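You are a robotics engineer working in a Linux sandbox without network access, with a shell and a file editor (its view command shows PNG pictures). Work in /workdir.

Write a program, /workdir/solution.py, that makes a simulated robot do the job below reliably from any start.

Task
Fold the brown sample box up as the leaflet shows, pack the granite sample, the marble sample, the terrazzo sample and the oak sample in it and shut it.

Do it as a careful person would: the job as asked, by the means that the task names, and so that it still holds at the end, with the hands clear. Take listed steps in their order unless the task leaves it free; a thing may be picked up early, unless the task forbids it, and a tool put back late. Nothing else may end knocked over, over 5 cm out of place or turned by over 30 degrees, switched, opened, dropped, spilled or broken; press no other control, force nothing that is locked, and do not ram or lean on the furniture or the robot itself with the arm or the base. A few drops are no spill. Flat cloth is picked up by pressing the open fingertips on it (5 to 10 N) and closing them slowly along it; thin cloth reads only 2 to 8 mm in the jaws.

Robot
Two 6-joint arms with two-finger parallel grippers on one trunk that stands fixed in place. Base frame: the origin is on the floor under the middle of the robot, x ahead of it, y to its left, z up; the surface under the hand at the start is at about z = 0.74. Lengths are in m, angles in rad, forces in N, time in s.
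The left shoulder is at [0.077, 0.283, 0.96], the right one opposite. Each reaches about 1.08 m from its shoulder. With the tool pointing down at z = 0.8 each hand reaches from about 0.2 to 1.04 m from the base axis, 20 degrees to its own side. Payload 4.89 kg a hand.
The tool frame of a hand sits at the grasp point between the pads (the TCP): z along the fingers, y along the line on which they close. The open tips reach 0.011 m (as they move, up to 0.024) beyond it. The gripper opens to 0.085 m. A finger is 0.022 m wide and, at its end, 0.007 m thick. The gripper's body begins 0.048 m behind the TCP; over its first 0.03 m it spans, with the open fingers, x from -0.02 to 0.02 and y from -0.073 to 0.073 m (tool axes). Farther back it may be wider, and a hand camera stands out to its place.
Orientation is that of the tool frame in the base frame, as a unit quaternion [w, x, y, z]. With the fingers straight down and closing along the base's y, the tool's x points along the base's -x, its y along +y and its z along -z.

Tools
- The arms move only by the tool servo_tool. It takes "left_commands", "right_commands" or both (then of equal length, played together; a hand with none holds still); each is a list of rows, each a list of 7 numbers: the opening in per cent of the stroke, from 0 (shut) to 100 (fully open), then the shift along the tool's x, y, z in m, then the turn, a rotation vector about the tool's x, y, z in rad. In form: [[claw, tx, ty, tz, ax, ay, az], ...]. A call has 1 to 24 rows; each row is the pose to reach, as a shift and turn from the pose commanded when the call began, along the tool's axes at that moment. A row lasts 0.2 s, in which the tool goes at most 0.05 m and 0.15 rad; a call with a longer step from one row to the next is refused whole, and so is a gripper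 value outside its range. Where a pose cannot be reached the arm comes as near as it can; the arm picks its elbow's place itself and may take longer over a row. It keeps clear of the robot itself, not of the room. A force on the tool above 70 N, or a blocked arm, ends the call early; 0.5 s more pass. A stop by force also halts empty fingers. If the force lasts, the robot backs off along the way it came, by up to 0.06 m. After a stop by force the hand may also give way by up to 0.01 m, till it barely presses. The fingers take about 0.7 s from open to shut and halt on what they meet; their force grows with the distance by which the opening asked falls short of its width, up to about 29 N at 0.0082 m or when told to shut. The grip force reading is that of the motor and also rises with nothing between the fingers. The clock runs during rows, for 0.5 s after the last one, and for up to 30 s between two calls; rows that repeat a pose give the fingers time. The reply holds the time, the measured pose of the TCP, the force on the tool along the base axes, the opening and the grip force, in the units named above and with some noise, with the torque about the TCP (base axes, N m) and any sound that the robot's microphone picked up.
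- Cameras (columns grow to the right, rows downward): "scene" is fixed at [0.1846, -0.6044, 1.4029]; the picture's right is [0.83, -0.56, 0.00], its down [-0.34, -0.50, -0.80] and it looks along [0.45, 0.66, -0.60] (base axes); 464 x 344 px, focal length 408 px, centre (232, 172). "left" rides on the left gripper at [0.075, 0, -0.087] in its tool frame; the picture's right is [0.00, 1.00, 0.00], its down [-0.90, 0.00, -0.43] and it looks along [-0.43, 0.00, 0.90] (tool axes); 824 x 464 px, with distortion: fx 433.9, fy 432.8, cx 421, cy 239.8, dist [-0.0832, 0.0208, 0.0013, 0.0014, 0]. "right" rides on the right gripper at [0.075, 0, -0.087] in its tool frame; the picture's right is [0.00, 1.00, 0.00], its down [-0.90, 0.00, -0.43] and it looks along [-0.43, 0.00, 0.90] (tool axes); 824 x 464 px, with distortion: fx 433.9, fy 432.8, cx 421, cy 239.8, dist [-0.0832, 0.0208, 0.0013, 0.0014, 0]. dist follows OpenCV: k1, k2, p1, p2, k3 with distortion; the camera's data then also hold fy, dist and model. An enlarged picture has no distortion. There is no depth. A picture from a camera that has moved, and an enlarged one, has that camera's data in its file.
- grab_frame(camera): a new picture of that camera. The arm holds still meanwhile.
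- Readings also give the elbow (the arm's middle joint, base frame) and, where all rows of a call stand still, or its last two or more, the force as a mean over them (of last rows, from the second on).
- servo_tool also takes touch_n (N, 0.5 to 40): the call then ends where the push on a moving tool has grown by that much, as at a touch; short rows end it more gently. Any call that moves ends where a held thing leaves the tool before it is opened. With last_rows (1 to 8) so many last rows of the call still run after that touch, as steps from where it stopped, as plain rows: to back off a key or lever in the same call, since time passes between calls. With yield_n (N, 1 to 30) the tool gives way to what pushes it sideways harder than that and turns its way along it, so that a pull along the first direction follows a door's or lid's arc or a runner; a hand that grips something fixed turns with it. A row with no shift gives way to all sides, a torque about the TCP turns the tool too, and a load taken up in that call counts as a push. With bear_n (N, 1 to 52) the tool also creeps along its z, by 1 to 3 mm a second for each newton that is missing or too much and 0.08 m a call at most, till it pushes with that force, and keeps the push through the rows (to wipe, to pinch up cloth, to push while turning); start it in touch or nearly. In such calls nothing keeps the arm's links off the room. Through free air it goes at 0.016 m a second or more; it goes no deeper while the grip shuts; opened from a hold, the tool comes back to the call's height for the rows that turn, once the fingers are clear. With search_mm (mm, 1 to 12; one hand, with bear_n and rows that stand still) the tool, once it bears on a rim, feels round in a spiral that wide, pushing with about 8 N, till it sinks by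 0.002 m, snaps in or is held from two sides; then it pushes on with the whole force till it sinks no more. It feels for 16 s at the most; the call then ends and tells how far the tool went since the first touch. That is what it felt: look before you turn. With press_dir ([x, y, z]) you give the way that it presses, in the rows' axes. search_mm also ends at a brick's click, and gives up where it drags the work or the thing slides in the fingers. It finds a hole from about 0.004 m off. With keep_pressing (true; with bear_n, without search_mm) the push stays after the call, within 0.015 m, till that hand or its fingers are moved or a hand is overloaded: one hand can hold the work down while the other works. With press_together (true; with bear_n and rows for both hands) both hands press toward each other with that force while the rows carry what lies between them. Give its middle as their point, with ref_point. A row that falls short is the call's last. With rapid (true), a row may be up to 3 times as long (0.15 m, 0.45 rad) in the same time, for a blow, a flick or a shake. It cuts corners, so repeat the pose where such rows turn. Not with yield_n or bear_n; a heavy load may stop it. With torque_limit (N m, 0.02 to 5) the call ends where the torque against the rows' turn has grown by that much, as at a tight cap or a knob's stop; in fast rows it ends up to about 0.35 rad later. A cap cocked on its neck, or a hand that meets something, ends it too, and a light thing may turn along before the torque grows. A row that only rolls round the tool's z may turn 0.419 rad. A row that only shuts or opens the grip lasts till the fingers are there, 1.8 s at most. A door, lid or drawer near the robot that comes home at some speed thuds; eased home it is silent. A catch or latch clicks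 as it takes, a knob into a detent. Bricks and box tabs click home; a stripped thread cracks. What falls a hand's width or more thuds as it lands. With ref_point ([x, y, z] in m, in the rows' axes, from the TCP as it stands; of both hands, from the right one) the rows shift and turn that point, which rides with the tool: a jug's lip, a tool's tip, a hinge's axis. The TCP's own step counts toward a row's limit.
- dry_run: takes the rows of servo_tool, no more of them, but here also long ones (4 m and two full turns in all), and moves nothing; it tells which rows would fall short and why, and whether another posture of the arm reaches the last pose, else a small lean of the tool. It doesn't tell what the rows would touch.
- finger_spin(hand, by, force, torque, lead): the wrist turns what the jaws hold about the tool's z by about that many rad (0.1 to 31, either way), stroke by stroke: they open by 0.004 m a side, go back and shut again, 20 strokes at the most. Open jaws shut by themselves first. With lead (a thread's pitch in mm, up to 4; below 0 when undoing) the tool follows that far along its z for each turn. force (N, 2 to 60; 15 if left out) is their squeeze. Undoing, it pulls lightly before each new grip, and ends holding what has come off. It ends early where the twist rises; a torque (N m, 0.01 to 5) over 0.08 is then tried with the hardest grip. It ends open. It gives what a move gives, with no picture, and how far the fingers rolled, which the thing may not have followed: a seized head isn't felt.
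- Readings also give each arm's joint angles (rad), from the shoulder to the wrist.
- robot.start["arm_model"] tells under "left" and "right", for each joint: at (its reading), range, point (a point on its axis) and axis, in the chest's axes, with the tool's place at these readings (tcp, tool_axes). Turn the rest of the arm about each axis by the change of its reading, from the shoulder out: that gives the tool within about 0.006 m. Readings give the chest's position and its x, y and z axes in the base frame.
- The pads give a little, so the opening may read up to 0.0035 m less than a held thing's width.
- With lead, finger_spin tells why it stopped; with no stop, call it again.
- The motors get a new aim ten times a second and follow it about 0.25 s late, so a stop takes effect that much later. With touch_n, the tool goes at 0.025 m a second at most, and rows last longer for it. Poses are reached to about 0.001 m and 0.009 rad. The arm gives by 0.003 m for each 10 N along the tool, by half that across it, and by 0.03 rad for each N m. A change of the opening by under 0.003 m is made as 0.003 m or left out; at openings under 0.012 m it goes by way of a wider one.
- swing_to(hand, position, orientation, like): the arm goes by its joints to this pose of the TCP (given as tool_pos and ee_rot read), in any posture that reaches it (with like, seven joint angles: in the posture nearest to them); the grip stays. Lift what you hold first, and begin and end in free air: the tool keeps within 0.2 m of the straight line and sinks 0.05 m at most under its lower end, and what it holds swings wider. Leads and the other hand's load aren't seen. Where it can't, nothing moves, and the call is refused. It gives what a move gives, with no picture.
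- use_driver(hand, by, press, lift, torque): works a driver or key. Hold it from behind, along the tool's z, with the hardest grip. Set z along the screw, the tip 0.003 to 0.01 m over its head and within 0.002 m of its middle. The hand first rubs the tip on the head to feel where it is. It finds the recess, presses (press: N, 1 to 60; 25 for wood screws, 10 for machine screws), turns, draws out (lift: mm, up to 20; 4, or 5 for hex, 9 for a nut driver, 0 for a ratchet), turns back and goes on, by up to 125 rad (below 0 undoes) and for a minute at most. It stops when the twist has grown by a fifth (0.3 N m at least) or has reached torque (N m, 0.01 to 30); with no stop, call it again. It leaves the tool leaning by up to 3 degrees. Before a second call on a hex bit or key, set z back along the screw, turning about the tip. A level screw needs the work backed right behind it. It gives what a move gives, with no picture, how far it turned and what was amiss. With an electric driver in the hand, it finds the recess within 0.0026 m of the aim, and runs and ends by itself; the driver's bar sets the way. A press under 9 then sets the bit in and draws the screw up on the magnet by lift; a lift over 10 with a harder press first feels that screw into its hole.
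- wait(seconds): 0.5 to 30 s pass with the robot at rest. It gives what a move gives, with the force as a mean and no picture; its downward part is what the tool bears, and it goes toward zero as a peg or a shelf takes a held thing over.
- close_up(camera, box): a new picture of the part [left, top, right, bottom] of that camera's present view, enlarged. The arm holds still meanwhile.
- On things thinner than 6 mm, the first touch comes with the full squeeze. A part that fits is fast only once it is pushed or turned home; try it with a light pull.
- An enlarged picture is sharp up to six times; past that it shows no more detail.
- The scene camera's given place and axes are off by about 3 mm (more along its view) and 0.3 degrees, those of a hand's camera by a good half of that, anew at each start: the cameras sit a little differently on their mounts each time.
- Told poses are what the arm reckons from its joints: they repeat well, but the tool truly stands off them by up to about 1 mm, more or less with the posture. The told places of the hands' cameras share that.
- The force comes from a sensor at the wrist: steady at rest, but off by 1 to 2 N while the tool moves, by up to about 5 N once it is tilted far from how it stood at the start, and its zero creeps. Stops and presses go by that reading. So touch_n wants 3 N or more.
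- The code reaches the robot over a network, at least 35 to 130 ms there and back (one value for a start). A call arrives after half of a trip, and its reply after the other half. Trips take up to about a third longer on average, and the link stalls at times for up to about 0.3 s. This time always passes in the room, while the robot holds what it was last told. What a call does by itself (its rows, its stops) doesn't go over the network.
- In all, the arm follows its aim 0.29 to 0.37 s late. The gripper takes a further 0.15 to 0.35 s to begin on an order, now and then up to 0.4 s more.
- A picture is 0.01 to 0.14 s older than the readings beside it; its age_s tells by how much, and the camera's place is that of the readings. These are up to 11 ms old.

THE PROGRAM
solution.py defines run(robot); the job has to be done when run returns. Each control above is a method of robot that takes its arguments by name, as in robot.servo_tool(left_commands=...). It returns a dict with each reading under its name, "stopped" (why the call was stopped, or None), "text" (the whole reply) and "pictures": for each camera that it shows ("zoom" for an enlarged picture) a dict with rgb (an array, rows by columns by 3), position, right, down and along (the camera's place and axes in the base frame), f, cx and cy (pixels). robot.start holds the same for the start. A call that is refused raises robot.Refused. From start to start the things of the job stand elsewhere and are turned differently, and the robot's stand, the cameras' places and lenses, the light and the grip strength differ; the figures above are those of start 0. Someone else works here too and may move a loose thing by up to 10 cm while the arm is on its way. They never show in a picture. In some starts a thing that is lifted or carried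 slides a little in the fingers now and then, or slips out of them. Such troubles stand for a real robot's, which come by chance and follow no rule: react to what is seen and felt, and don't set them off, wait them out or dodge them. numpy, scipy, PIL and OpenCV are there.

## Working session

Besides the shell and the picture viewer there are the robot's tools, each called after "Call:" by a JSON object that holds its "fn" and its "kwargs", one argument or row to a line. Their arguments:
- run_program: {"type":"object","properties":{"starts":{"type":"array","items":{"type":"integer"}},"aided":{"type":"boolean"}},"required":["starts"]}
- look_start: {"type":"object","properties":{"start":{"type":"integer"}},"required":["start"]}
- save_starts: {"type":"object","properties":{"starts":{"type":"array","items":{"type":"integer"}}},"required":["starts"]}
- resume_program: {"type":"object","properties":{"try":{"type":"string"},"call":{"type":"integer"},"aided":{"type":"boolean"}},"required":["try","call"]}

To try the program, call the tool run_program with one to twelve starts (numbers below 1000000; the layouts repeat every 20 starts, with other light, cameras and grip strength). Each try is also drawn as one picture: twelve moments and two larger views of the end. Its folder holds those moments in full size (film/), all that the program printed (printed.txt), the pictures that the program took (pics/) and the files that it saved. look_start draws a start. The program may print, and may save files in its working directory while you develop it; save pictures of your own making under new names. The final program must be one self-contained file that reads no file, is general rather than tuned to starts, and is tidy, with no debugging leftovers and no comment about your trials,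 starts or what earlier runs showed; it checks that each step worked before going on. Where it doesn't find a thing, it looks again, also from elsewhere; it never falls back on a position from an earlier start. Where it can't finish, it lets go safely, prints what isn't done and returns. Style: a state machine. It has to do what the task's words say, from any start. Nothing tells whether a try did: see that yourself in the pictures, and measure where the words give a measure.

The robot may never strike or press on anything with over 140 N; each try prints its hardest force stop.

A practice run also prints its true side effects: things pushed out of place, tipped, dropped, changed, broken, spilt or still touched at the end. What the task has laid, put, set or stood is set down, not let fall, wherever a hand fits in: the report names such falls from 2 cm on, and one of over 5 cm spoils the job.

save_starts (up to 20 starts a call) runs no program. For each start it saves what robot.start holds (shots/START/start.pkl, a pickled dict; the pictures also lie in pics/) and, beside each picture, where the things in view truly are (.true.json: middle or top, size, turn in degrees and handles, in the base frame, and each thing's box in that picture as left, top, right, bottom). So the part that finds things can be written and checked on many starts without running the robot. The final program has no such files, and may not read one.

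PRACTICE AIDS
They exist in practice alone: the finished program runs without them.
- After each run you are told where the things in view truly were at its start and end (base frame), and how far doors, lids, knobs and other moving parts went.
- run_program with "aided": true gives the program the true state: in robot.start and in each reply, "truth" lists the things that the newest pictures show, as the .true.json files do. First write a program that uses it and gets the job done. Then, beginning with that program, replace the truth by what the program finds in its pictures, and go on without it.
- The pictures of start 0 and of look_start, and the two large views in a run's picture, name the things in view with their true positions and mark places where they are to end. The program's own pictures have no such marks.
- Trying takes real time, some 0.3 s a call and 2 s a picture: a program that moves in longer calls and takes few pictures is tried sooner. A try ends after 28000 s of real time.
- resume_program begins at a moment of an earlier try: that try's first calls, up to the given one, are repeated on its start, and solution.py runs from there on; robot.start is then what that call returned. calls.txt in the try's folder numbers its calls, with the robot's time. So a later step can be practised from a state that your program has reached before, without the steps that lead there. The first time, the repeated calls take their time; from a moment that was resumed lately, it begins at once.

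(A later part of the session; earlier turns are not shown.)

```bash
cd /workdir; cat src/b_vision.py
```

```text
# ------------------------------------------------------------------ seeing

def pick(image, pixels):
    """The values of an image at a table of pixels; 0 outside it."""
    table = np.float32(pixels).reshape(-1, *pixels.shape[-2:])
    return cv2.remap(image, table, None, cv2.INTER_LINEAR).reshape(pixels.shape[:-1] + image.shape[2:])


def vote(value, width):
    """Evidence from -1 (surely not) to 1 (surely so)."""
    return np.float32(np.clip(value / width, -1, 1))


class Camera:
    """What has been learnt of a hand's camera."""

    def __init__(self):
        self.offset = np.zeros(7)  # shift and turn on its mount, and the pixels by which blur swells things
        self.cast, self.gain = None, 1.0


class View:
    """A picture freed of distortion, with the hues of its pixels.

    red is -0.25 on the green table and 0 on card and grey things; warm is 0.3 on card
    and 0 on the table and grey things; light is 0 on the table.
    """

    HUES = vec([0.9, 0.43], [-1.33, 0.47], [0.43, -0.9])

    def __init__(self, picture, camera, arms):
        self.camera = camera
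        self.position = np.array(picture["position"]) * 1000
        self.axes = Rotation.from_matrix(np.array([picture[k] for k in ("right", "down", "along")]).T).as_matrix()
        f, cx, cy = (picture[k] for k in ("f", "cx", "cy"))
        self.focal, self.centre, self.shape = 0.94 * f, vec(cx, cy), picture["rgb"].shape[:2]
        lens = vec([f, 0, cx], [0, picture.get("fy", f), cy], [0, 0, 1])
        pinhole = vec([self.focal, 0, cx], [0, self.focal, cy], [0, 0, 1])
        distortion = vec(*picture.get("dist", [0] * 5))
        source, _ = cv2.initUndistortRectifyMap(lens, distortion, None, pinhole, self.shape[::-1], cv2.CV_32FC2)
        light = np.log(cv2.GaussianBlur(np.float32(picture["rgb"]), (0, 0), 0.8) + 4)
        hue = np.float32(light @ self.HUES)
        if camera.cast is None:
            table = hue[..., 0] < np.percentile(hue[..., 0], (5, 90)).mean()
            camera.cast = np.float32([np.median(hue[~table, 0]), np.median(hue[table, 1])])
        self.red, self.warm = np.moveaxis(pick((hue - camera.cast) * camera.gain, source), 2, 0)
        self.light = pick(light[..., 1], source)
        self.clear = np.uint8(pick(np.ones(self.shape), source) > 0.999)
        for ball in arms:
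            depth = (ball[:3] - self.position) @ self.axes[:, 2]
            if depth > ball[3] + 15:
                centre = tuple(map(int, self.project(ball[:3])))
                cv2.circle(self.clear, centre, int(self.focal * (1.15 * ball[3] + 1) / depth + 4), 0, -1)
        self.thing = vote(self.red + 0.095, 0.07) * self.clear
        self.light -= np.median(self.light[self.thing <= np.percentile(self.thing, 10)])
        lit = cv2.dilate(self.light, np.ones((5, 5))) > -0.75
        self.card = vote(self.warm - np.interp(self.light, [0, 0.3], [0.16, 0.12]), 0.07) * self.clear * (lit & (self.red < 0.09))

    def project(self, points):
        shift, twist = self.camera.offset[:3], self.camera.offset[3:6]
        local = (points - self.position - self.axes @ shift) @ (self.axes @ turn(twist))
        return self.centre + self.focal * local[..., :2] / np.maximum(local[..., 2:], 10)

    def hulls(self, solids):
        """The pixels of the corners of convex solids, and for each solid the corners round its outline."""
        pixels, ends = self.project(np.vstack(solids)), np.cumsum([0] + [len(solid) for solid in solids])
        return pixels, [a + cv2.convexHull(np.float32(pixels[a:b]), returnPoints=False)[:, 0]
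                        for a, b in zip(ends, ends[1:])]

    def cover(self, solids):
        """The mask of the pixels that solids cover."""
        pixels, hulls = self.hulls(solids)
        mask = np.zeros(self.shape, np.uint8)
        for hull in hulls:
            cv2.fillConvexPoly(mask, np.int32(pixels[hull] * 16), 1, shift=4)
        return mask

    def match(self, solids, layer, reach):
        """Look across the solids' outline for the layer's nearest edge, every few pixels.

        Gives a function that tells by how many pixels such solids miss the edges found,
        and the number of places where an edge should have shown.
        """
        pixels, hulls = self.hulls(solids)
        marks = [(a, b, (i + 0.5) / count) for hull in hulls for a, b in zip(hull, np.roll(hull, -1))
                 for count in [min(80, int(np.linalg.norm(pixels[b] - pixels[a]) / 5))] for i in range(count)]
        a, b, share = (np.array(column) for column in zip(*marks or [(0, 1, 0)]))
        along = pixels[b] - pixels[a]
        spots = pixels[a] + along * share[:, None]
        normals = along[:, ::-1] * vec(1, -1) / (np.linalg.norm(along, axis=1, keepdims=True) + 1e-9)
        steps = np.arange(-reach - 3, reach + 4)
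        across = spots[:, None] + normals[:, None] * steps[:, None]
        profile = pick(layer, across)
        due = ~pick(self.cover(solids), across)[:, reach + 5:reach + 9].any(1) & profile[:, [reach, reach + 6]].all(1)
        window = np.lib.stride_tricks.sliding_window_view(profile, 8, axis=1)
        edge = (window[..., 3] > 0) & (window[..., 4] <= 0) & (window[..., :3].mean(2) > 0.5) & (window[..., 5:].mean(2) < -0.5)
        offsets = np.where(edge, steps[3:-4] + window[..., 3] / (abs(window[..., 3] - window[..., 4]) + 1e-9), np.inf)
        offset = offsets[np.arange(len(spots)), np.abs(offsets).argmin(1)]
        keep = due & np.isfinite(offset)
        a, b, share, normals = a[keep], b[keep], share[keep, None], normals[keep]
        found = spots[keep] + normals * offset[keep, None]

        def misses(moved):
            corners = self.project(np.vstack(moved))
            return ((corners[a] * (1 - share) + corners[b] * share - found) * normals).sum(1) + self.camera.offset[6]

        return misses, due.sum()


def fit_outline(layers, solids_of, guess, spread, reaches=(14, 10, 7, 5, 3, 3)):
    """Adjust values, within about their spread, till the outline of their solids lies on the edges in the views.

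    Gives the values and, for each view, at how many places the outline fits and at how many it should.
    """
    change = np.zeros(len(guess))
    for reach in reaches:
        matches = [view.match(solids_of(guess + change * spread), layer, reach) for view, layer in layers.items()]

        def misses(at):
            solids = solids_of(guess + at * spread)
            return np.concatenate([miss(solids) for miss, _ in matches])

        now = misses(change)
        slopes = np.array([misses(change + 0.01 * e) - now for e in np.eye(len(guess))]) / 0.01
        weights = 0.15 / (1 + (now / (0.35 * reach)) ** 2)
        change -= np.linalg.solve(slopes * weights @ slopes.T + np.eye(len(guess)), slopes @ (weights * now) + change)
    solids = solids_of(guess + change * spread)
    return guess + change * spread, np.array([((np.abs(miss(solids)) < 2.2).sum(), due) for miss, due in matches])


class Sight:
    """What is known of the box, the samples, the leaflet behind them and the table's edge."""

    def __init__(self, rig):
        self.rig = rig
        self.cameras = {hand: Camera() for hand in rig.hands}
        self.box = None
        self.folds = dict.fromkeys(CREASES, 0)
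        self.loose, self.packed = {}, {}  # the samples' names, by their places and by their slots
        self.leaflet = np.zeros((0, 3))
        self.table_edge = 0

    def take(self, hand):
        picture = self.rig.robot.grab_frame(camera=hand.name)["pictures"][hand.name]
        other, = (h for h in self.rig.hands if h is not hand)
        arms = np.vstack([placed(gripper_balls(hand.gap), hand.pose.axes, hand.pose.point),
                          other.arm.balls(other.joints, other.pose)])
        return View(picture, self.cameras[hand], arms)

    # ---- the box

    def search_box(self, views, centre, span, step, turns):
        """The place, on a grid and with one of these (heading, sense), where the box covers most card."""
        steps = np.arange(-span, span + 1, step)
        grid = np.array([(centre[0] + x, centre[1] + y, 0) for x, y in product(steps, steps)])
        layers = {view: cv2.blur(view.card, (step // 2 + 1,) * 2) for view in views}
        found = []
        for heading, sense in turns:
            points = grid[:, None] + box_points(Place(0, 0, heading, sense), self.folds, 35)
            scores = sum(pick(layer, view.project(points)).sum(1) for view, layer in layers.items())
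            found.append((scores.max(), *grid[scores.argmax(), :2], heading, sense))
        return Place(*max(found)[1:])

    def relocate(self, views, span, twist):
        for span, step, twist, pace in ((span, 15, twist, 7), (16, 4, 6, 1.5)):
            turns = [(self.box.heading + t, self.box.sense) for t in np.arange(-twist, twist + 1, pace)]
            self.box = self.search_box(views, self.box.origin, span, step, turns)

    def scan_folds(self, views, panels, expected):
        """Try each of these folds at all angles, alone and against the next, for the box that covers most card."""
        def score(folds):
            solids = box_solids(self.box, folds)
            covered = sum((view.card[::3, ::3] * view.cover(solids)[::3, ::3]).sum() for view in views)
            return covered - 1.5 * sum(min(abs(folds[name] - expected[name]), 30) for name in panels)

        for name in reversed(panels):
            children = [child for child in panels if BLANK[child].parent == name]
            trials = [self.folds]
            for angle, against in product(range(0, 100, 6), [[]] + [children] * bool(children)):
                bent = {child: np.clip(self.folds[child] + self.folds[name] - angle, 0, 105) for child in against}
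                trials.append({**self.folds, name: angle, **bent})
            self.folds = max(trials, key=score)

    def fit_box(self, views, panels=(), cameras=()):
        """Measure the box's place, these folds and the mounts of these cameras; tell how well each view fits."""
        def solids_of(values):
            for camera, offset in zip(cameras, values[3 + len(CREASES):].reshape(-1, 7)):
                camera.offset = offset
            return box_solids(Place(*values[:3], self.box.sense), dict(zip(CREASES, values[3:])))

        guess = np.r_[self.box.x, self.box.y, self.box.heading, [self.folds[n] for n in CREASES], np.zeros(7 * len(cameras))]
        slack = [8 if name in panels else 3 if self.folds[name] > 5 else 0.5 for name in CREASES]
        spread = np.r_[10, 10, 4, slack, [1.2, 1.2, 2, 0.15, 0.15, 0.15, 1] * len(cameras)]
        values, counts = fit_outline({view: view.card for view in views}, solids_of, guess, spread)
        self.box = Place(*values[:3], self.box.sense)
        self.folds.update({name: angle for name, angle in zip(CREASES, values[3:]) if name in panels})
        return (counts[:, 0] + 1) / (counts[:, 1] + 8)

    def find_blank(self, views):
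        """Find the flat blank, whichever way round it lies; tell whether it was found."""
        found = []
        for sense in (1, -1):
            self.box = self.search_box(views, (560, 0), 300, 20, product(range(-90, 91, 9), [sense]))
            self.relocate(views, 15, 7)
            found.append((self.fit_box(views), self.box))
        fit, self.box = max(found, key=lambda trial: trial[0].sum())
        return fit.max() > 0.6

    def calibrate(self, views):
        """True the cameras' mounts and colours on the flat blank; tell whether all views agree."""
        if self.fit_box(views, cameras=list(self.cameras.values())).min() < 0.6:
            return False
        for camera in self.cameras.values():
            card = [view.warm[view.cover(box_solids(self.box, self.folds)) & view.clear > 0]
                    for view in views if view.camera is camera]
            camera.gain *= 0.28 / float(np.median(np.concatenate(card)))
        return True

    def follow(self, views, panels):
        """Measure the box anew, wherever near it has got to; tell whether it was found."""
        box, folds = self.box, self.folds
        found = [(0.65, box, folds)]
        for span, first, enough in ((0, panels, 0.9), (0, (), 0.75), (135, panels, 0)):
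            self.box, self.folds = box, dict(folds)
            if span:
                self.relocate(views, span, 42)
            fit = self.fit_box(views, first)
            for _ in range(2 if panels else 0):
                self.scan_folds(views, panels, folds)
                fit = self.fit_box(views, panels)
            found.append((fit.mean(), self.box, self.folds))
            if max(trial[0] for trial in found) > enough:
                break
        _, self.box, self.folds = max(found, key=lambda trial: trial[0])
        return self.box is not box

    # ---- the samples, the leaflet and the table

    def in_slot(self, slot):
        x, y, _ = self.box.to_base(vec(slot.u, slot.v, 0))
        return Place(x, y, self.box.heading + slot.heading, height=CARD + slot.layer * SAMPLE[2])

    def sample_layers(self, views):
        """Where each view shows something that is neither the table nor the box."""
        layers = {}
        for view in views:
            box = cv2.dilate(view.cover(box_solids(self.box, self.folds)), np.ones((9, 9)))
            odd = np.maximum.reduce([0.14 - view.warm, view.red - 0.1, view.warm + view.red - 0.42])
            layers[view] = np.minimum(view.thing, np.where(box, vote(odd, 0.05), 1)) * view.clear
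        return layers

    @staticmethod
    def chart(layers, points):
        """The mean of what the views tell of these points."""
        told = np.array([pick(layer, view.project(points)) for view, layer in layers.items()])
        return told.sum(0) / np.maximum(1, np.abs(told).sum(0))

    def fit_sample(self, layers, spot):
        """The place of a sample near a spot, and how well it stands out in the best view, up to 1."""
        height = CARD if np.abs(self.box.from_base(spot)[:2]).max() < WALL_V else 0

        def solids_of(values):  # polished sides mirror the table, so not all of their depth may show
            return sample_solids(Place(*values[:3], height=height), np.clip(values[3], 1, SAMPLE[2]))

        def contrast(place):
            shown = []
            for view, layer in layers.items():
                pixels, (hull,) = view.hulls(sample_solids(place))
                ring = np.linspace(pixels[hull], pixels[np.roll(hull, 1)], 8, endpoint=False).reshape(-1, 2)
                ring += 0.16 * (ring - pixels.mean(0))
                top = view.project(sample_points(place, share=0.9))
                shown.append((np.sign(pick(layer, top)).mean() - np.sign(pick(layer, ring)).mean()) / 2)
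            return np.mean(shown) / 10 + max(shown) * 0.9

        def fitted(x, y, heading):
            values, _ = fit_outline(layers, solids_of, vec(x, y, heading, 14), vec(10, 10, 25, 4), (24, 14, 8, 5, 3))
            return Place(*values[:3], height=height)

        rough, _ = best([fitted(*spot[:2], heading) for heading in range(0, 180, 30)], contrast, enough=1)
        place = fitted(rough.x, rough.y, rough.heading)
        return place, contrast(place)

    @staticmethod
    def name_sample(view, place):
        pixels = view.project(sample_points(place, share=0.7))
        red, warm, light = np.median(pick(view.red, pixels)), np.median(pick(view.warm, pixels)), pick(view.light, pixels)
        if red + warm < 0.13:  # of the grey ones, granite is the dark and speckled one
            return "granite" if light.mean() < light.std() else "marble"
        return "oak" if warm > 3 * red else "terrazzo"

    def spot_samples(self, views):
        """Forget the samples that are seen to be gone, and note those that show in these views."""
        layers = self.sample_layers(views)
        raised = [solid for solid in box_solids(self.box, self.folds) if solid[:, 2].max() > TABLE + 15]
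        unhidden = {view: layer * (1 - view.cover(raised)) if raised else layer for view, layer in layers.items()}

        def gone(place):
            return self.chart(unhidden, sample_points(place, share=0.7)).mean() < -0.5

        self.loose = {place: name for place, name in self.loose.items() if not gone(place)}
        self.packed = {slot: name for slot, name in self.packed.items() if not gone(self.in_slot(slot))}
        for (view, layer), slot in product(layers.items(), self.packed):
            layer[view.cover(sample_solids(self.in_slot(slot))) > 0] = -1
        grid = np.dstack(np.meshgrid(np.arange(200, 1050, 4), np.arange(-680, 680, 4), [TABLE + 12], indexing="ij"))
        radius = np.hypot(*np.mgrid[-14:15, -14:15]) * 4
        disc, ring = radius < 23, abs(radius - 50) < 5
        score = cv2.filter2D(self.chart(layers, grid), -1, disc / disc.sum() - ring / ring.sum())
        while score.max() > 1.1:
            spot = grid[np.unravel_index(score.argmax(), score.shape)]
            score[np.linalg.norm(grid - spot, axis=2) < 45] = 0
            patch = sample_points(Place(*spot[:2], 0), 0.6)
            showing = sorted(views, key=lambda view: -pick(layers[view], view.project(patch)).mean())
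            place, contrast = self.fit_sample({view: layers[view] for view in showing[:3]}, spot)
            name = self.name_sample(showing[0], place)
            if contrast > 0.78 and self.is_news(place, name):
                self.loose = {p: n for p, n in self.loose.items() if p.distance(place) > 40} | {place: name}

    def is_news(self, place, name):
        """Whether a sample's place differs from the known ones, and is not just a shaded corner of the box."""
        if place.origin[2] > TABLE:
            reach = np.abs(self.box.from_base(sample_points(place))[:, :2]).max()
            if reach > SIDE_U + 2 or name in self.loose.values():
                return False
        return all(place.distance(known) > 15 for known in self.loose)

    def inspect(self, view, sample):
        """Measure a sample from close by. Gives its place, or None if it is not there."""
        name = self.loose.pop(sample)
        place, contrast = self.fit_sample(self.sample_layers([view]), sample.origin)
        if contrast < 0.6:
            return None
        self.loose[place] = name
        return place

    def find_leaflet(self, views):
        """Find the line where the table gives way to the leaflet, and stand its leaning sheet on that."""
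        layers = self.sample_layers(views)
        grid = np.dstack(np.meshgrid(np.arange(500, 1020, 3), np.arange(-600, 600, 3), [TABLE], indexing="ij"))
        before, on, behind = (self.chart(layers, grid + shift * U) for shift in (-5, 0, 90))
        foot = grid[(before < -0.5) & (on > 0) & (behind > -0.3)]
        normals = np.array([swing(U, V, angle) for angle in np.arange(-45, 45, 0.5)])
        depths = foot @ normals.T
        support = (np.abs(depths[:, None] - depths[None, ::5]) < 3).sum(0)
        if support.max(initial=0) < 50:
            return
        point, way = np.unravel_index(support.argmax(), support.shape)
        line = foot[::5][point] + np.outer(np.arange(-450, 451, 6), np.cross(Z, normals[way]))
        stretch, _ = ndimage.label(self.chart(layers, line + 12 * normals[way]) > -0.6)
        line = line[ndimage.binary_dilation(stretch == stretch[len(line) // 2], iterations=2)]
        self.leaflet = np.vstack([line + rise * swing(Z, normals[way], LEAFLET_LEAN) for rise in range(0, 320, 8)])

    def find_table_edge(self, views):
        """Find how far ahead of the robot the table begins."""
        grid = np.dstack(np.meshgrid(np.arange(200, 700, 2), np.arange(-400, 401, 10), [TABLE], indexing="ij"))
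        table = self.chart({view: view.thing for view in views}, grid) < -0.5
        self.table_edge = grid[np.argmax(table.mean(1) > 0.2), 0, 0]

    def obstacles(self, but=None, with_box=False, berth=0):
        """A tree of the points that the arms have to keep clear of, with the leaflet grown by a berth."""
        points = [self.leaflet] + [self.leaflet + berth * unit(way) for way in (-U, V - U, -V - U, V, -V) if berth]
        points += [sample_points(place, level) for place in self.loose if place is not but for level in (0.3, 1)]
        if with_box:
            points += [box_points(self.box, self.folds)] + [sample_points(self.in_slot(slot)) for slot in self.packed]
        return cKDTree(np.vstack(points))
```

```bash
cd /workdir; cat src/c_robot.py
```

```text
# ------------------------------------------------------------------ the arms

def gripper_balls(gap):
    """Balls (x, y, z, radius) in tool axes that cover the gripper and its camera."""
    half, end = gap / 2, tip(gap)[2]
    balls = [(0, 0, -68, 20), (0, 0, -92, 39), (0, 0, -120, 39)]
    for s in (-1, 1):
        balls += [(0, 22 * s, -70, 20), (82, 12 * s, -97, 20), (55, 12 * s, -110, 12), (-38, 12 * s, -95, 14)]
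        for x in (-1, 1):
            balls += [(7.5 * x, s * (half + 3.5), end - d, 3.5) for d in (3.5, 12, 22, 32)]
            balls += [(7 * x, s * (half + y), end - d, 7.5) for d, y in ((13, 6), (25, 11), (37, 17), (48, 23))]
            knuckle = np.linspace((s * (half + 22), end - 48), (s * (52 + 0.27 * half), -66), 4)[1:]
            balls += [(10 * x, y, z, 10) for y, z in knuckle]
    return np.array(balls, float)


def sample_balls(width):
    """Balls in tool axes that cover a sample held across that side."""
    length = SAMPLE[:2].sum() - width
    xs, ys = (np.linspace(4 - side / 2, side / 2 - 4, 5) for side in (length, width))
    return np.array(list(product(xs, ys, tip(width)[2] - vec(1, 13), [7])))


def placed(balls, axes, shift):
    return np.c_[balls[:, :3] @ axes.T + shift, balls[:, 3]]


class Arm:
    """The kinematics of one arm, to weigh moves before they are made. Joint angles are in rad."""

    JOINTS = [0, 1, 3, 4, 5, 6]

    def __init__(self, model, chest):
        self.home = np.array(model["at"])[self.JOINTS]
        self.low, self.high = np.array(model["range"])[self.JOINTS].T
        self.pivots = (np.array(model["point"])[self.JOINTS] + chest) * 1000
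        self.spindles = np.array([unit(a) for a in np.array(model["axis"], float)[self.JOINTS]])
        self.tcp = (np.array(model["tcp"]) + chest) * 1000
        self.tool = Rotation.from_matrix(np.array(model["tool_axes"]).T).as_matrix()

        def tube(a, b, radius, count):
            return np.c_[np.linspace(a, b, count), np.full(count, radius)]

        _, shoulder, elbow, first, second, _ = self.pivots
        third = self.tcp - 242 * self.tool[:, 2]
        across, onward = unit(second - first), unit(third - second)
        self.links = [
            (1, tube(shoulder, elbow + 131 * across, 88, 8)),
            (2, tube(elbow, elbow + 131 * across, 70, 3)),
            (2, tube(elbow, first, 45, 9)),
            (2, tube(first - 20 * across, first + 50 * across, 42, 3)),
            (3, tube(second, second - 60 * across, 40, 2)),
            (3, tube(second - 25 * onward, second + 50 * onward, 42, 4)),
            (4, tube(third - 25 * self.tool[:, 2], third + 90 * self.tool[:, 2], 42, 6)),
        ]

    def chain(self, joints):
        """The rotation and shift of each link from where it is in the model."""
        axes, shift, moves = np.eye(3), np.zeros(3), []
        turns = Rotation.from_rotvec(self.spindles * (joints - self.home)[:, None]).as_matrix()
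        for pivot, joint in zip(self.pivots, turns):
            axes, shift = axes @ joint, shift + axes @ (pivot - joint @ pivot)
            moves.append((axes, shift))
        return moves

    def solve(self, pose, joints):
        """The joint angles next to the given ones that reach a pose, or None."""
        for _ in range(15):
            moves = self.chain(joints)
            point, axes = moves[-1][0] @ self.tcp + moves[-1][1], moves[-1][0] @ self.tool
            error = np.r_[pose.point - point, 300 * axes @ np.radians(turn_between(axes, pose.axes))]
            if np.abs(error).max() < 1:
                return joints
            spindles = np.array([r @ a for (r, _), a in zip(moves, self.spindles)])
            pivots = np.array([r @ p + t for (r, t), p in zip(moves, self.pivots)])
            jacobian = np.c_[np.cross(spindles, point - pivots), 300 * spindles].T
            change = np.linalg.solve(jacobian.T @ jacobian + 10 * np.eye(6), jacobian.T @ error)
            joints = np.clip(joints + np.clip(change, -0.3, 0.3), self.low, self.high)
        return None

    def slack(self, joints):
        """How far the joints are from their limits, from a stretched elbow and from a straight wrist."""
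        limits = np.degrees(np.minimum(joints - self.low, self.high - joints))
        return min(limits.min(), limits[2] - 8, np.degrees(np.arcsin(abs(np.sin(joints[4])))) - 12)

    def balls(self, joints, pose):
        moves = self.chain(joints)
        return np.vstack([placed(balls, *moves[link]) for link, balls in self.links]
                         + [placed(gripper_balls(pose.gap), pose.axes, pose.point)])


class Hand:
    """One hand: its readings, the pose that it was last told, and moves of it alone."""

    def __init__(self, rig, name):
        self.rig, self.name = rig, name
        self.arm = Arm(rig.robot.start["arm_model"][name], np.array(rig.robot.start["chest position"]))
        self.aim = self.pose
        self.zero = np.zeros(3)

    def reading(self, name):
        return np.array(self.rig.readings[f"{self.name}_{name}"], float)

    @property
    def gap(self):
        return float(self.reading("finger_gap")) * 1000

    @property
    def pose(self):
        axes = Rotation.from_quat(np.roll(self.reading("ee_rot"), -1)).as_matrix()
        return Pose(self.reading("tool_pos") * 1000, axes, self.gap)

    @property
    def joints(self):
        return self.reading("joint angles")[Arm.JOINTS]

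    @property
    def force(self):
        return self.reading("contact_force") - self.zero

    def take_aim(self):
        """Count the next moves from where the hand really is."""
        self.aim = self.pose._replace(gap=self.aim.gap)

    def tare(self):
        """With the hand at rest and free, count moves and forces from here."""
        self.take_aim()
        self.zero = self.reading("contact_force")

    def shifted(self, shift, gap=None):
        return Pose(self.aim.point + shift, self.aim.axes, gap)

    def reaches(self, *way):
        joints = self.joints
        for step in interpolate({self: self.aim}, {self: way}, 100, 25):
            joints = self.arm.solve(step[self], joints)
            if joints is None:
                return False
        return True

    def move(self, *way, **how):
        return self.rig.move({self: way}, **how)

    def set_gap(self, gap):
        self.move(self.shifted(0, gap), dwell=3)

    def approach(self, *way):
        """Go slowly where nothing should be in the way."""
        if self.move(*way, step=10, touch=10):
            raise Snag(f"the {self.name} hand met something in its way")
        self.tare()

    def bear(self, push, tolerance=2.5, alone=False):
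        """Press with that force (if alone, with none across it); tell whether it was reached."""
        heed = np.eye(3) if alone else np.outer(unit(push), unit(push))
        for _ in range(5):
            missing = heed @ (push + self.force)
            if np.abs(missing).max() < tolerance:
                return True
            self.move(self.shifted(np.clip(0.36 * missing, -6, 6)), step=4, dwell=1)
        return np.abs(heed @ (push + self.force)).max() < 2 * tolerance

    def ease_off(self):
        """Take the push off without sliding."""
        self.move(self.pose._replace(gap=None), step=5)


class Rig:
    """Both hands, moved along ways of poses."""

    ROWS = 24

    def __init__(self, robot):
        self.robot = robot
        self.readings = robot.start
        self.clicked = False
        self.left, self.right = self.hands = [Hand(self, "left"), Hand(self, "right")]

    def move(self, ways, step=45, twist=8, dwell=0, touch=None, carrying=False):
        """Move the hands along their ways together; tell whether a touch ended the move."""
        steps = interpolate({hand: hand.aim for hand in ways}, ways, step, twist)
        steps += steps[-1:] * dwell
        while steps:
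            count = min(self.ROWS, int(140 / twist)) if self.turns_far(steps) else self.ROWS
            batch = steps[:count]
            orders = {f"{hand.name}_commands": [self.row(hand.aim, s[hand]) for s in batch] for hand in ways}
            if touch:
                orders["touch_n"] = touch
            try:
                self.note(self.robot.servo_tool(**orders))
            except self.robot.Refused as refusal:
                raise Snag(refusal) from refusal
            for hand in ways:
                hand.aim = batch[-1][hand]
            why = self.readings["stopped"]
            if "out of reach" in self.readings["text"]:
                why = "a limit of the arm's reach was met"
            if why:
                row = re.search(r"row (\d+)", why)
                rest = {hand: [s.get(hand, hand.aim) for s in steps[int(row[1]) - 1 if row else 0:]] for hand in self.hands}
                for hand in self.hands:
                    hand.take_aim()
                if "held thing" in why and not carrying:  # only springy card that gave way
                    return self.move(rest, step, twist, 0, touch)
                if touch and not re.search("held thing|limit|block", why):
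                    return True
                raise Snag(why)
            steps = steps[count:]
        return False

    def turns_far(self, steps):
        return any(np.linalg.norm(turn_between(hand.aim.axes, pose.axes)) > 140
                   for step in steps[:self.ROWS] for hand, pose in step.items())

    @staticmethod
    def row(start, pose):
        shift = (pose.point - start.point) @ start.axes / 1000
        rotvec = np.radians(turn_between(start.axes, pose.axes))
        return [float(x) for x in (np.clip(pose.gap / 0.85, 0, 100), *shift, *rotvec)]

    def wait(self, seconds):
        self.note(self.robot.wait(seconds=seconds))

    def note(self, readings):
        self.readings = readings
        self.clicked |= "click" in readings["text"]

    def margin(self, ways, obstacles=None, load=None, starts=None):
        """The least room that the hands' ways leave: in mm to obstacles and the other arm, in degrees in the joints.

        load holds the balls, in tool axes, of what the moving hand carries.
        """
        poses = {hand: hand.aim for hand in self.hands}
        joints = {hand: hand.joints for hand in self.hands}
        least, steps = np.inf, []
        for moving, weigh in ([(starts, False)] if starts else []) + [(ways, True)]:
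            for step in interpolate(poses, moving, 30 if weigh else 150, 15 if weigh else 30):
                poses.update(step)
                steps.append(dict(poses))
                for hand, pose in step.items():
                    joints[hand] = hand.arm.solve(pose, joints[hand])
                    if joints[hand] is None:
                        return -np.inf
                if not weigh:
                    continue
                balls = {hand: hand.arm.balls(joints[hand], poses[hand]) for hand in self.hands}
                a, b = balls.values()
                least = min(least, (cdist(a[:, :3], b[:, :3]) - a[:, 3:] - b[:, 3]).min() - 12)
                for hand, pose in step.items() if obstacles else ():
                    own = balls[hand] if load is None else np.vstack([balls[hand], placed(load, pose.axes, pose.point)])
                    least = min(least, hand.arm.slack(joints[hand]), (obstacles.query(own[:, :3])[0] - own[:, 3]).min())
        return least - 50 if least > -10 and self.falls_short(steps) else least

    def falls_short(self, steps):
        """Ask the robot whether it would fail to reach any of these poses."""
        steps = steps[::-1][::len(steps) // self.ROWS + 1][::-1]
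        orders = {f"{hand.name}_commands": [self.row(hand.aim, step[hand]) for step in steps] for hand in self.hands}
        with suppress(self.robot.Refused):
            return "fall short" in self.robot.dry_run(**orders)["text"]
        return False
```

```bash
cd /workdir; sed -n 1,290p src/d_job.py
```

```text
# ------------------------------------------------------------------ the job

SIDES = [("side", FAR), ("side", NEAR)]
EARS = [("front ear", NEAR), ("front ear", FAR), ("back ear", FAR), ("back ear", NEAR)]
WINGS = [("wing", FAR), ("wing", NEAR)]
ROLL = ["front", "top", "inner"]
COVER = ["back", "lid"]
# Places of the left hand from which it looks over the table; the right hand mirrors them.
STATIONS = [(420, 240, 1090), (640, 240, 1060), (480, 430, 1060), (740, 370, 1080), (540, 130, 1070)]
# Ways to tuck the wings: the wing that the rear hand takes, and how the rear and the front hand lean.
TUCKS = [(NEAR, 20, 10, 35), (FAR, 20, 20, 35), (FAR, 20, 20, 10), (NEAR, 20, 5, 45), (FAR, 14, 20, 35), (NEAR, 20, 5, 20),
         (FAR, 8, 20, 35)]
Carry = namedtuple("Carry", "hand take put height detour")
CREEP = 6  # seconds for which a fold is held, so that the card springs back less


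class Job:
    """The state machine. Each state looks whether its step is done; if so it names the next
    state, if not it does the step and names itself."""

    def __init__(self, robot):
        self.rig = Rig(robot)
        self.sight = Sight(self.rig)
        self.visits, self.chosen, self.snagged = Counter(), [], Counter()

    def run(self):
        state = self.survey
        while state and self.visits[state] < 12:
            self.visits[state] += 1
            self.chosen.clear()
            try:
                state = state()
            except Snag as snag:
                print(f"{state.__name__}: {snag}")
                self.snagged.update(self.chosen)
                self.back_off()
        if state:
            self.back_off()
            print(f"not done: {state.__name__.replace('_', ' ')}, and the steps after it")
        if len(self.sight.packed) < len(SAMPLE_NAMES):
            print("not packed:", ", ".join(name for name in SAMPLE_NAMES if name not in self.sight.packed.values()))

    # ---- what all states share

    @property
    def box(self):
        return self.sight.box

    @property
    def folds(self):
        return self.sight.folds

    @property
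    def front(self):
        return self.rig.right if self.box.sense > 0 else self.rig.left

    @property
    def rear(self):
        return self.other(self.front)

    def other(self, hand):
        return self.rig.left if hand is self.rig.right else self.rig.right

    def own(self, hand):
        """The direction, in the box's frame, of a hand's own side."""
        return -V if hand is self.front else V

    def choose(self, options, room_of, enough):
        """The first option that leaves enough room, and that room; options that led to a snag come last."""
        option, room = best(sorted(options, key=self.snagged.__getitem__), room_of, enough)
        self.chosen.append(option)
        return option, room

    def nudge(self, hand, shift, gap=None):
        return hand.shifted(self.box.axes @ shift, gap)

    def over_the_top(self, hand, goal):
        """A way to a pose that crosses above the box; a wound wrist turns the long way round."""
        level = box_points(self.box, self.folds, 200)[:, 2].max() + 55
        level = max(level, TABLE + 84, min(hand.aim.point[2], goal.point[2]))
        start, end = (p._replace(point=vec(*p.point[:2], max(level, p.point[2]))) for p in (hand.aim, goal))
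        short = between(start, end, 0.5)
        long = short._replace(axes=short.axes @ turn(Z * 180))
        unwind = not hand.reaches(short, end) and hand.reaches(long, end)
        return [start, long if unwind else short, end, goal]

    def travel(self, goals):
        """Take free hands to these poses; one waits for the other if they would come too close."""
        ways = {hand: self.over_the_top(hand, goal) for hand, goal in goals.items()}
        if len(ways) > 1:
            orders = [ways] + [{**ways, hand: [hand.aim] * len(way) + way} for hand, way in ways.items()]
            ways, _ = best(orders, lambda order: self.rig.margin(order), enough=8)
        self.rig.move(ways)

    def lookout(self, hand, u=-55, z=290):
        return self.box.pose(vec(u, 0, z) + 130 * self.own(hand), gap=85)

    def look(self, panels=(), hands=None):
        """Measure the box's place and these folds with the cameras of the free hands; both also note the samples."""
        hands = hands or self.rig.hands
        for spot in ((), (-20, 340), (-90, 340)):
            self.travel({hand: self.lookout(hand, *spot) for hand in hands})
            views = [self.sight.take(hand) for hand in hands]
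            if self.sight.follow(views, panels):
                if len(views) > 1:
                    self.sight.spot_samples(views)
                return
        raise Snag("the box does not look as it should")

    def back_off(self):
        """Let go of everything and draw both hands back along their fingers."""
        for hand in self.rig.hands:
            with suppress(Snag):
                hand.ease_off()
                if hand.gap > 2:
                    hand.set_gap(min(85, hand.gap + 35))
            if hand.aim.point[2] < TABLE + 240:
                with suppress(Snag):
                    hand.move(hand.shifted(-60 * hand.aim.axes[:, 2]), step=12)
            hand.take_aim()

    def pin_pose(self, hand, spot, height):
        axes = leaning(self.own(hand), 30, self.own(hand))
        return self.box.pose(spot + Z * height, axes, tip_edge(axes, -Z), 0)

    def pin(self, hand, spot, newtons=52, brace=0 * U):
        """Press the box's floor on the table with one hand, braced to a side, and look at it with the other."""
        helper = self.other(hand)
        self.travel({hand: self.pin_pose(hand, spot, 70), helper: self.lookout(helper)})
        hand.approach(self.pin_pose(hand, spot, CARD + 7))
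        hand.move(self.pin_pose(hand, spot, CARD - 0.33 * newtons), step=5, dwell=1)
        if not hand.bear(self.box.axes @ brace - Z * newtons, 3.5, alone=True):
            raise Snag("nothing to press on")
        self.look(hands=[helper])
        if np.linalg.norm(self.box.where(hand.pose, tip_edge(self.box.axes.T @ hand.aim.axes, -Z))[:2] - spot[:2]) > 25:
            raise Snag("the box has been moved")

    def unpin(self, hand):
        hand.ease_off()
        hand.move(self.nudge(hand, Z * 6), step=5)

    def pinch_pose(self, hand, s, reach, lean, height=0, gap=None):
        axes = leaning(self.own(hand), lean, self.own(hand))
        return self.box.pose(vec(s * SIDE_U, 0, 28 + height) + reach * self.own(hand), axes, gap=gap)

    def pinch(self, hand, s, reach, lean):
        """Take a side wall between the fingers, which stands it upright, and look with the other hand."""
        helper = self.other(hand)
        out = self.box.axes @ U * s * 30 * cos(self.folds["side", s])
        above, low = (self.pinch_pose(hand, s, reach, lean, height, 44) for height in (50, 0))
        self.travel({hand: above._replace(point=above.point + out), helper: self.lookout(helper)})
        hand.approach(low._replace(point=low.point + out))
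        hand.move(low, low._replace(gap=0), step=5, dwell=3)
        if not 1.5 < hand.gap < 7:
            raise Snag("the side wall is not between the fingers")

    def unpinch(self, hand):
        hand.ease_off()
        hand.set_gap(44)
        hand.move(self.nudge(hand, Z * 50))

    # ---- finding the things

    def overview(self, x, y, z):
        self.rig.move({hand: [Pose(vec(x, side * y, z), DOWN, 85)] for hand, side in zip(self.rig.hands, (1, -1))})
        return [self.sight.take(hand) for hand in self.rig.hands]

    def find_samples(self):
        for station in STATIONS:
            if len(self.sight.loose) + len(self.sight.packed) < len(SAMPLE_NAMES):
                self.sight.spot_samples(self.overview(*station))

    def survey(self):
        """Find the blank, true the cameras on it, and find the samples and the leaflet."""
        views = self.overview(*STATIONS[0])
        for station in STATIONS[1:]:
            views = views[-2:] + self.overview(*station)
            if self.sight.find_blank(views):
                break
        else:
            raise Snag("the blank is not in sight")
        close = []
        for hand in self.rig.hands:
            helper = self.other(hand)
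            self.rig.move({helper: [self.box.pose(vec(-60, 0, 290) + 300 * self.own(helper))]})
            for angle in (70, 0, -70):
                camera = self.box.axes.T @ -swing(U, V if hand is self.rig.right else -V, angle)
                hand.move(self.box.pose(vec(-20, 20, 250), pointing(-Z, camera)))
                close.append(self.sight.take(hand))
        if not self.sight.calibrate(close):
            raise Snag("the pictures of the blank do not agree")
        self.sight.find_leaflet(views + close)
        self.sight.find_table_edge(views + close)
        self.sight.spot_samples(views + close)
        self.rig.move({hand: [self.lookout(hand)] for hand in self.rig.hands})
        self.find_samples()
        return self.raise_sides

    # ---- leaflet step 2: the sides

    def pry_pose(self, outward, point):
        """An upright finger whose tip touches that point from outside."""
        axes = leaning(outward, -1, -U if abs(outward @ U) > 0.5 else outward)
        return self.box.pose(point, axes, tip_edge(axes, -outward), 0)

    def pry(self, hand, hinge, outward, length, start, top):
        """Press a fingertip against a panel's edge and lift it along its arc by friction."""
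        edge = hinge + length * swing(outward, Z, start)
        beside = vec(*edge[:2], max(0, edge[2] - 10)) + 6 * outward
        self.travel({hand: self.pry_pose(outward, beside + Z * 60)})
        hand.approach(self.pry_pose(outward, beside + Z * 6))
        hand.move(self.pry_pose(outward, beside - outward - Z * 1.7), step=3, dwell=1)
        if beside[2] == 0:
            hand.bear(-Z * 4.5, 1.3)
        hand.move(self.nudge(hand, -12.5 * outward), step=3, dwell=1)
        push = 21 + 0.4 * hand.force[2]  # some of it goes as the finger leaves the table
        if start < 10 and not hand.bear(self.box.axes @ outward * -push, 2):
            raise Snag("the finger found no edge")

        def rise(angle):
            return (length - 8) * swing(outward, Z, angle) + Z * 0.4 * min(angle, 4)

        for end, pace in ((max(36, start + 6), 1), (top, 3)):  # slowly while the crease gives way
            angles = np.linspace(start, end, int((end - start) / pace) + 1)[1:]
            hand.move(*[self.nudge(hand, rise(angle) - rise(start)) for angle in angles], step=5)
            start = end
            if end < top and hand.force @ self.box.axes @ swing(outward, Z, end) < 2:
                raise Snag("the edge slipped off the finger")

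    def side_room(self, s, hand, reach):
        spot = vec(s * SIDE_U, 0, MID) + reach * self.own(hand)
        way = [self.pry_pose(s * U, spot + s * U * (WALL + 6) + Z * z) for z in (60, 0)]
        way.append(self.pry_pose(s * U, on_panel(spot, s * U, Z, 136, 37)))
        holder = self.other(hand)
        starts = {hand: way[:1], holder: [self.pin_pose(holder, 25 * self.own(holder), 0)]}
        footing = way[1].point[0] - 10 - self.sight.table_edge
        return min(footing, self.rig.margin({hand: way}, self.sight.obstacles(), starts=starts))

    def raise_sides(self):
        self.look(SIDES)
        todo = [side for side in SIDES if self.folds[side] < 68]
        if not todo:
            return self.fold_ears
        s = todo[0][1]
        options = [(hand, reach) for reach in (30, 5, 55, 70) for hand in (self.front, self.rear)]
        (hand, reach), room = self.choose(options, lambda option: self.side_room(s, *option), enough=4)
        if room < 2 and self.visits[self.make_room] < 3:
            return self.make_room
        holder = self.other(hand)
        self.pin(holder, 25 * self.own(holder), brace=8 * s * U)
        hinge, outward = vec(s * SIDE_U, 0, MID) + reach * self.own(hand), s * U
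        angle = self.folds["side", s]

        def arc(t):
            return self.pry_pose(outward, on_panel(hinge, outward, Z, t, np.interp(t, [56, 90], [43, 37])))

        if angle < 45:
            self.pry(hand, hinge - Z * MID, outward, WALL, angle, 56)
            angle = 60
        else:
            start = on_panel(hinge, outward, Z, angle, 40) + outward * 18
            self.travel({hand: self.pry_pose(outward, start + Z * 60)})
            hand.approach(self.pry_pose(outward, start))
        hand.move(*map(arc, np.linspace(angle, 136, 14)), step=7)
        self.rig.wait(CREEP)
        hand.move(self.nudge(hand, 20 * outward + Z * 15), self.nudge(hand, 40 * outward + Z * 50), step=10)
        self.folds["side", s] = 78
        self.unpin(holder)
        return self.raise_sides

    def make_room(self):
        """Slide the blank away from the table's edge and from what keeps the fingers from its own edges."""
        obstacles, flat = self.sight.obstacles(), box_points(self.box, self.folds, 15)
        footing = self.box.to_base(-(SIDE_U + WALL) * U)[0] - 20 - self.sight.table_edge

        def merit(shift):
            return min(obstacles.query(flat + shift)[0].min(), footing + shift[0]) - 0.2 * np.linalg.norm(shift)

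        shift = max((r * swing(U, V, angle) for r in (20, 35) for angle in range(0, 360, 30)), key=merit)
        hand = self.front
        self.pin(hand, 60 * V, newtons=15)
        hand.move(hand.shifted(shift * 1.1), step=5, dwell=1)
        self.unpin(hand)
        self.sight.box = Place(*(self.box.origin + shift)[:2], self.box.heading, self.box.sense)
        return self.raise_sides

    # ---- leaflet step 3: the ears

    def fold_ears(self):
        self.look(SIDES + EARS)
```

```bash
cd /workdir; sed -n 291,560p src/d_job.py
```

```text
        todo = [ear for ear in EARS if self.folds[ear] < 75]
        if not todo:
            return self.raise_front
        for ear in todo:
            self.fold_ear(*ear)
        return self.fold_ears

    def fold_ear(self, kind, s):
        hand = self.front if kind == "front ear" else self.rear
        holder, outward = self.other(hand), self.own(hand)
        self.pinch(holder, s, 30, 30)
        rest, self.folds["side", s] = self.folds["side", s], 90
        self.look(hands=[hand])
        hinge = vec(s * SIDE_U, 0, 30) + EAR_V * outward

        def arc(t, height=0):
            normal = -swing(-s * U, -outward, t)
            girth = max(np.abs(normal) @ vec(11, 7, 0), np.abs(normal) @ vec(7.5, 18, 0))
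            return self.box.pose(on_panel(hinge, outward, -s * U, t, 34) + girth * normal + Z * height, gap=0)

        self.travel({hand: arc(-15, 45)})
        hand.approach(arc(-15))
        hand.move(*map(arc, np.linspace(-15, 155, 15)), step=12)
        self.rig.wait(CREEP)
        hand.move(*map(arc, np.linspace(155, 70, 7)), arc(70, 50), step=15)
        self.unpinch(holder)
        self.folds.update({(kind, s): 88, ("side", s): rest})

    # ---- leaflet steps 4 and 5: the front wall

    def front_edge(self, u):
        return vec(u, -193 if 26 < abs(u) < 78 else -190, 0)

    def front_room(self, u):
        way = [self.pry_pose(-V, self.front_edge(u) - 6 * V + Z * z) for z in (60, 0)]
        starts = {self.front: way[:1], self.rear: [self.pin_pose(self.rear, vec(0.5 * u, 45, 0), 0)]}
        return self.rig.margin({self.front: way}, self.sight.obstacles(), starts=starts)

    def raise_front(self):
        self.look(ROLL)
        if self.folds["front"] > 30:
            return self.roll_front
        u, room = self.choose((0, 15, -15, 52, -52), self.front_room, enough=4)
        if room < 2 and self.visits[self.make_room] < 3:
            return self.make_room
        hand = self.front
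        self.pin(self.rear, vec(0.5 * u, 45, 0), brace=-8 * V)

        def push(lean, point):
            axes = leaning(-V, lean, -V)
            return self.box.pose(point, axes, tip() - 11 * U, 0)

        def under(wall, bend):
            knee = vec(u, -WALL_V, MID) + 52 * swing(-V, Z, wall)
            return on_panel(knee, -V, Z, wall + bend, 38)

        if sum(self.folds[name] for name in ROLL) < 14:
            self.pry(hand, vec(u, -139, 0), -V, -139 - self.front_edge(u)[1], 0, 59)
            radial = swing(-V, Z, 59)
            hand.move(self.nudge(hand, 10 * radial), self.nudge(hand, 10 * radial - 30 * V), step=10)
        else:
            self.travel({hand: push(30, vec(u, -200, 70))})
        hand.move(push(30, vec(u, -200, 45)), push(30, vec(u, -198, 12)), step=15)
        hand.move(push(30, vec(u, -175, 13)), step=6)
        path = ((5, 28), (15, 33), (30, 33), (45, 33), (60, 31), (75, 30), (90, 30))
        hand.move(*[push(30 * max(0, 1 - wall / 70), under(wall, bend)) for wall, bend in path], step=8)
        self.rig.wait(CREEP / 2)
        hand.move(push(0, under(75, 30)), push(0, under(60, 30)), push(0, under(60, 30) - 45 * V + Z * 10), step=15)
        self.folds.update(front=44, top=4, inner=21)
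        self.unpin(self.rear)
        return self.raise_front

    def roll_pose(self, u, finger, v, z, lean, gap):
        """The pose that puts the tip of the inner (1) or outer (-1) finger at a point."""
        return self.box.pose(vec(u, v, z), leaning(-V, lean, -U), tip(gap) + V * finger * gap / 2, gap)

    def ridge_pose(self, s, slant, camera, z):
        """The edge of the fingertips lies across the rolled wall's ridge."""
        toward = swing(V, s * U, slant)
        axes = leaning(toward, 35, camera * np.cross(toward, Z))
        return self.box.pose(vec(60 * s, -81, z), axes, tip_edge(axes, -Z), 0)

    def roll_room(self, option):
        s = option[0]
        ways = {self.front: [self.roll_pose(-45 * s, 0, -83, 15, 0, 10)],
                self.rear: [self.ridge_pose(*option, z) for z in (90, 45)]}
        return self.rig.margin(ways, self.sight.obstacles(), starts={hand: way[:1] for hand, way in ways.items()})

    def roll_front(self):
        """Roll the inner wall over between the open fingers, squeeze it flat and push its tabs home."""
        self.look(ROLL)
        if self.folds["front"] > 80:  # it stays upright only once its tabs have caught
            self.folds.update(dict.fromkeys(SIDES, 89), front=90, top=86, inner=94)
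            return self.raise_lid
        options = [(s, slant, camera) for slant in (39, 25, 55) for s, camera in ((FAR, -1), (NEAR, 1), (NEAR, -1))]
        option, _ = self.choose(options, self.roll_room, enough=10)
        hand, presser, u = self.front, self.rear, -45 * option[0]
        self.pin(presser, vec(0, 45, 0), newtons=42)
        if sum(self.folds[name] for name in ROLL) < 120:
            finger, lean = 1, 25
            path = [(-180, 90), (-165, 62), (-135, 74), (-103, 82), (-85, 84), (-74, 81), (-66, 75), (-64, 67), (-64, 53)]
        else:  # it has been rolled before and has sprung back part of the way
            finger, lean = -1, 35
            path = [(-150, 75), (-140, 45)] + [on_panel(-WALL_V * V, -V, Z, t, 44)[1:] for t in (40, 55, 70, 90)]
        way = [self.roll_pose(u, finger, v, z, lean, 32) for v, z in path]
        self.travel({hand: way[0]})
        hand.move(way[1], dwell=2)
        hand.tare()
        hand.move(*way[2:], step=7)
        for v, z, lean, gap in ((-93, 40, 12, 32), (-91, 36, 0, 32), (-90.5, 29, 0, 29), (-89.5, 22, 0, 24),
                                (-88.5, 17, 0, 17), (-88.3, 17, 0, 10.5)):
            hand.move(self.roll_pose(u, -1, v, z, lean, gap), step=4, dwell=2)
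        hand.move(self.roll_pose(u, 0, -83.1, 15, 0, 7), step=4, dwell=2)
        if not 7 < hand.gap < 12:
            raise Snag("the rolled wall is not between the fingers")
        self.unpin(presser)
        presser.move(self.nudge(presser, Z * 80), self.ridge_pose(*option, 90))
        presser.approach(self.ridge_pose(*option, 62))
        self.rig.clicked = False
        presser.move(self.ridge_pose(*option, 43), step=4, dwell=1)
        for newtons in (35, 46, 55, 55, 55, 55):
            presser.bear(-Z * newtons, 3)
            hand.bear(-Z * 14, 5)
            self.rig.wait(2)
            if self.rig.clicked:
                break
        hand.ease_off()
        hand.set_gap(50)
        if self.rig.clicked:
            presser.bear(-Z * 55, 3)
            self.rig.wait(CREEP)
            self.folds.update(front=90, top=86, inner=94)
        presser.ease_off()
        presser.move(self.nudge(presser, Z * 30), self.nudge(presser, Z * 60 + V * 80), step=20)
        hand.move(self.nudge(hand, Z * 60), step=15)
        return self.roll_front

    # ---- leaflet steps 6 and 7: the lid

    def under_lid(self, back, lid, reach=185):
        axes = leaning(V, np.interp(back + lid, [20, 138], [30, 10]), V)
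        hinge, along, inward = lid_axes(back, lid)
        return self.box.pose(hinge + reach * along - MID * inward, axes, tip() - 11 * U, 0)

    def hold_tray(self, way):
        """Hold the tray by the side wall that leaves the rear hand most room for its way."""
        def room(option):
            grip = self.pinch_pose(self.front, option[0], 41, option[1], gap=3)
            starts = {self.front: [grip], self.rear: way[:1]}
            return self.rig.margin({self.front: [grip], self.rear: way}, self.sight.obstacles(), starts=starts)

        (s, lean), _ = self.choose(product((NEAR, FAR), (40, 30)), room, enough=12)
        self.pinch(self.front, s, 41, lean)

    def raise_lid(self):
        self.look(COVER)
        if self.folds["back"] > 28:
            return self.fold_wings
        hand, holder = self.rear, self.front
        path = ((15, 12), (30, 12), (45, 12), (60, 11), (75, 10), (90, 10), (90, 22), (90, 35), (90, 48))
        self.hold_tray([self.under_lid(*p) for p in path])
        self.look(hands=[hand])
        level, pivot = holder.aim, self.box.to_base(vec(0, -WALL_V - MID, 0))

        def tipped(angle):
            axes = turn(np.cross(self.box.axes @ V, Z) * angle)
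            return Pose(pivot + axes @ (level.point - pivot), axes @ level.axes, None)

        beyond = self.under_lid(0, 0, 222)
        self.travel({hand: beyond._replace(point=beyond.point + Z * 100)})
        holder.move(tipped(5), tipped(10), step=10, twist=2)
        hand.approach(beyond._replace(point=beyond.point + Z * 42))
        hand.move(self.under_lid(10, 0, 188), step=15)
        holder.move(tipped(5), tipped(0), step=10, twist=2)
        holder.bear(-Z * 18, 4)
        hand.move(*[self.under_lid(*p) for p in path], step=20)
        self.rig.wait(CREEP)
        hand.move(*[self.under_lid(*p) for p in ((88, 35), (75, 28), (60, 24), (45, 20), (36, 18))], step=25)
        hand.move(self.nudge(hand, Z * 90))
        self.folds.update(back=43, lid=23)
        self.unpinch(holder)
        return self.raise_lid

    def wing_pose(self, s, hold, angle, height=0, gap=None):
        """The fingers reach down along the lid and hold a wing that is folded by that angle."""
        camera, lean = hold
        hinge, along, inward = lid_axes(self.folds["back"], self.folds["lid"])
        wing = swing(s * U, inward, angle)
        point = hinge + s * WING_U * U + (108 + height) * along + 29 * wing
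        return self.box.pose(point, pointing(-swing(along, wing, lean), -s * camera * wing), gap=gap)

    def wing_way(self, s, hold=(1, 10)):
        return [self.wing_pose(s, hold, *p) for p in ((60, 140, 60), (0, 140), (0, 0), (54, 0, 3), (108, 0))]

    def flap_pose(self, back, lid, angle, height=0, gap=None):
        hinge, along, inward = lid_axes(back, lid)
        flap = swing(along, inward, angle)
        return self.box.pose(hinge + LID * along + (12 + height) * flap, pointing(-flap, -U), gap=gap)

    def grip_card(self, hand):
        hand.set_gap(0)
        if not 1.5 < hand.gap < 5:
            raise Snag("the card is not between the fingers")

    def fold_wings(self):
        self.look(COVER + WINGS)
        todo = [s for kind, s in WINGS if self.folds[kind, s] < 50]
        if not todo:
            return self.fold_flap
        hand = self.rear
        self.hold_tray(self.wing_way(todo[0]))
        for s in todo:
            self.look(COVER, [hand])
            holds = [(camera, lean) for lean in (10, 4, 0) for camera in (1, -1)]
            hold, _ = self.choose(holds, lambda h: self.rig.margin({hand: self.wing_way(s, h)}, self.sight.obstacles()), 2)
            start = self.folds["wing", s]
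            self.travel({hand: self.wing_pose(s, hold, 60, 140, 60)})
            hand.move(self.wing_pose(s, hold, start, 140), self.wing_pose(s, hold, start, 60))
            hand.approach(self.wing_pose(s, hold, start))
            self.grip_card(hand)
            hand.move(*[self.wing_pose(s, hold, t) for t in np.linspace(start, 108, 10)], twist=6)
            self.rig.wait(CREEP)
            hand.move(*[self.wing_pose(s, hold, t) for t in (90, 75, 63)])
            hand.set_gap(24)
            hand.move(self.wing_pose(s, hold, 63, 140))
            self.folds["wing", s] = 62
        self.unpinch(self.front)
        return self.fold_wings

    def fold_flap(self):
        self.look(COVER + ["flap"])
        if self.folds["flap"] > 48:
            return self.pack
        hand = self.rear
        # The lid is leant back meanwhile, so that the wrist need not swing far over the tray.
        path = ((40, 22, 25), (38, 19, 50), (37, 17, 75), (35, 16, 90), (35, 16, 108))
        self.hold_tray([self.flap_pose(*p, gap=3) for p in path])
        self.look(COVER, [hand])
        back, lid, start = (self.folds[name] for name in COVER + ["flap"])
        self.travel({hand: self.flap_pose(back, lid, start, 70, 60)})
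        hand.approach(self.flap_pose(back, lid, start))
        self.grip_card(hand)
        hand.move(*[self.flap_pose(*p) for p in path if p[2] > start], step=15, twist=6)
        self.rig.wait(CREEP)
        hand.move(self.flap_pose(35, 16, 85), self.flap_pose(back, lid, 63), step=20)
        hand.set_gap(30)
        hand.move(self.flap_pose(back, lid, 63, 60))
        self.folds["flap"] = 61
        self.look(hands=[hand])
        self.unpinch(self.front)
        return self.fold_flap
```

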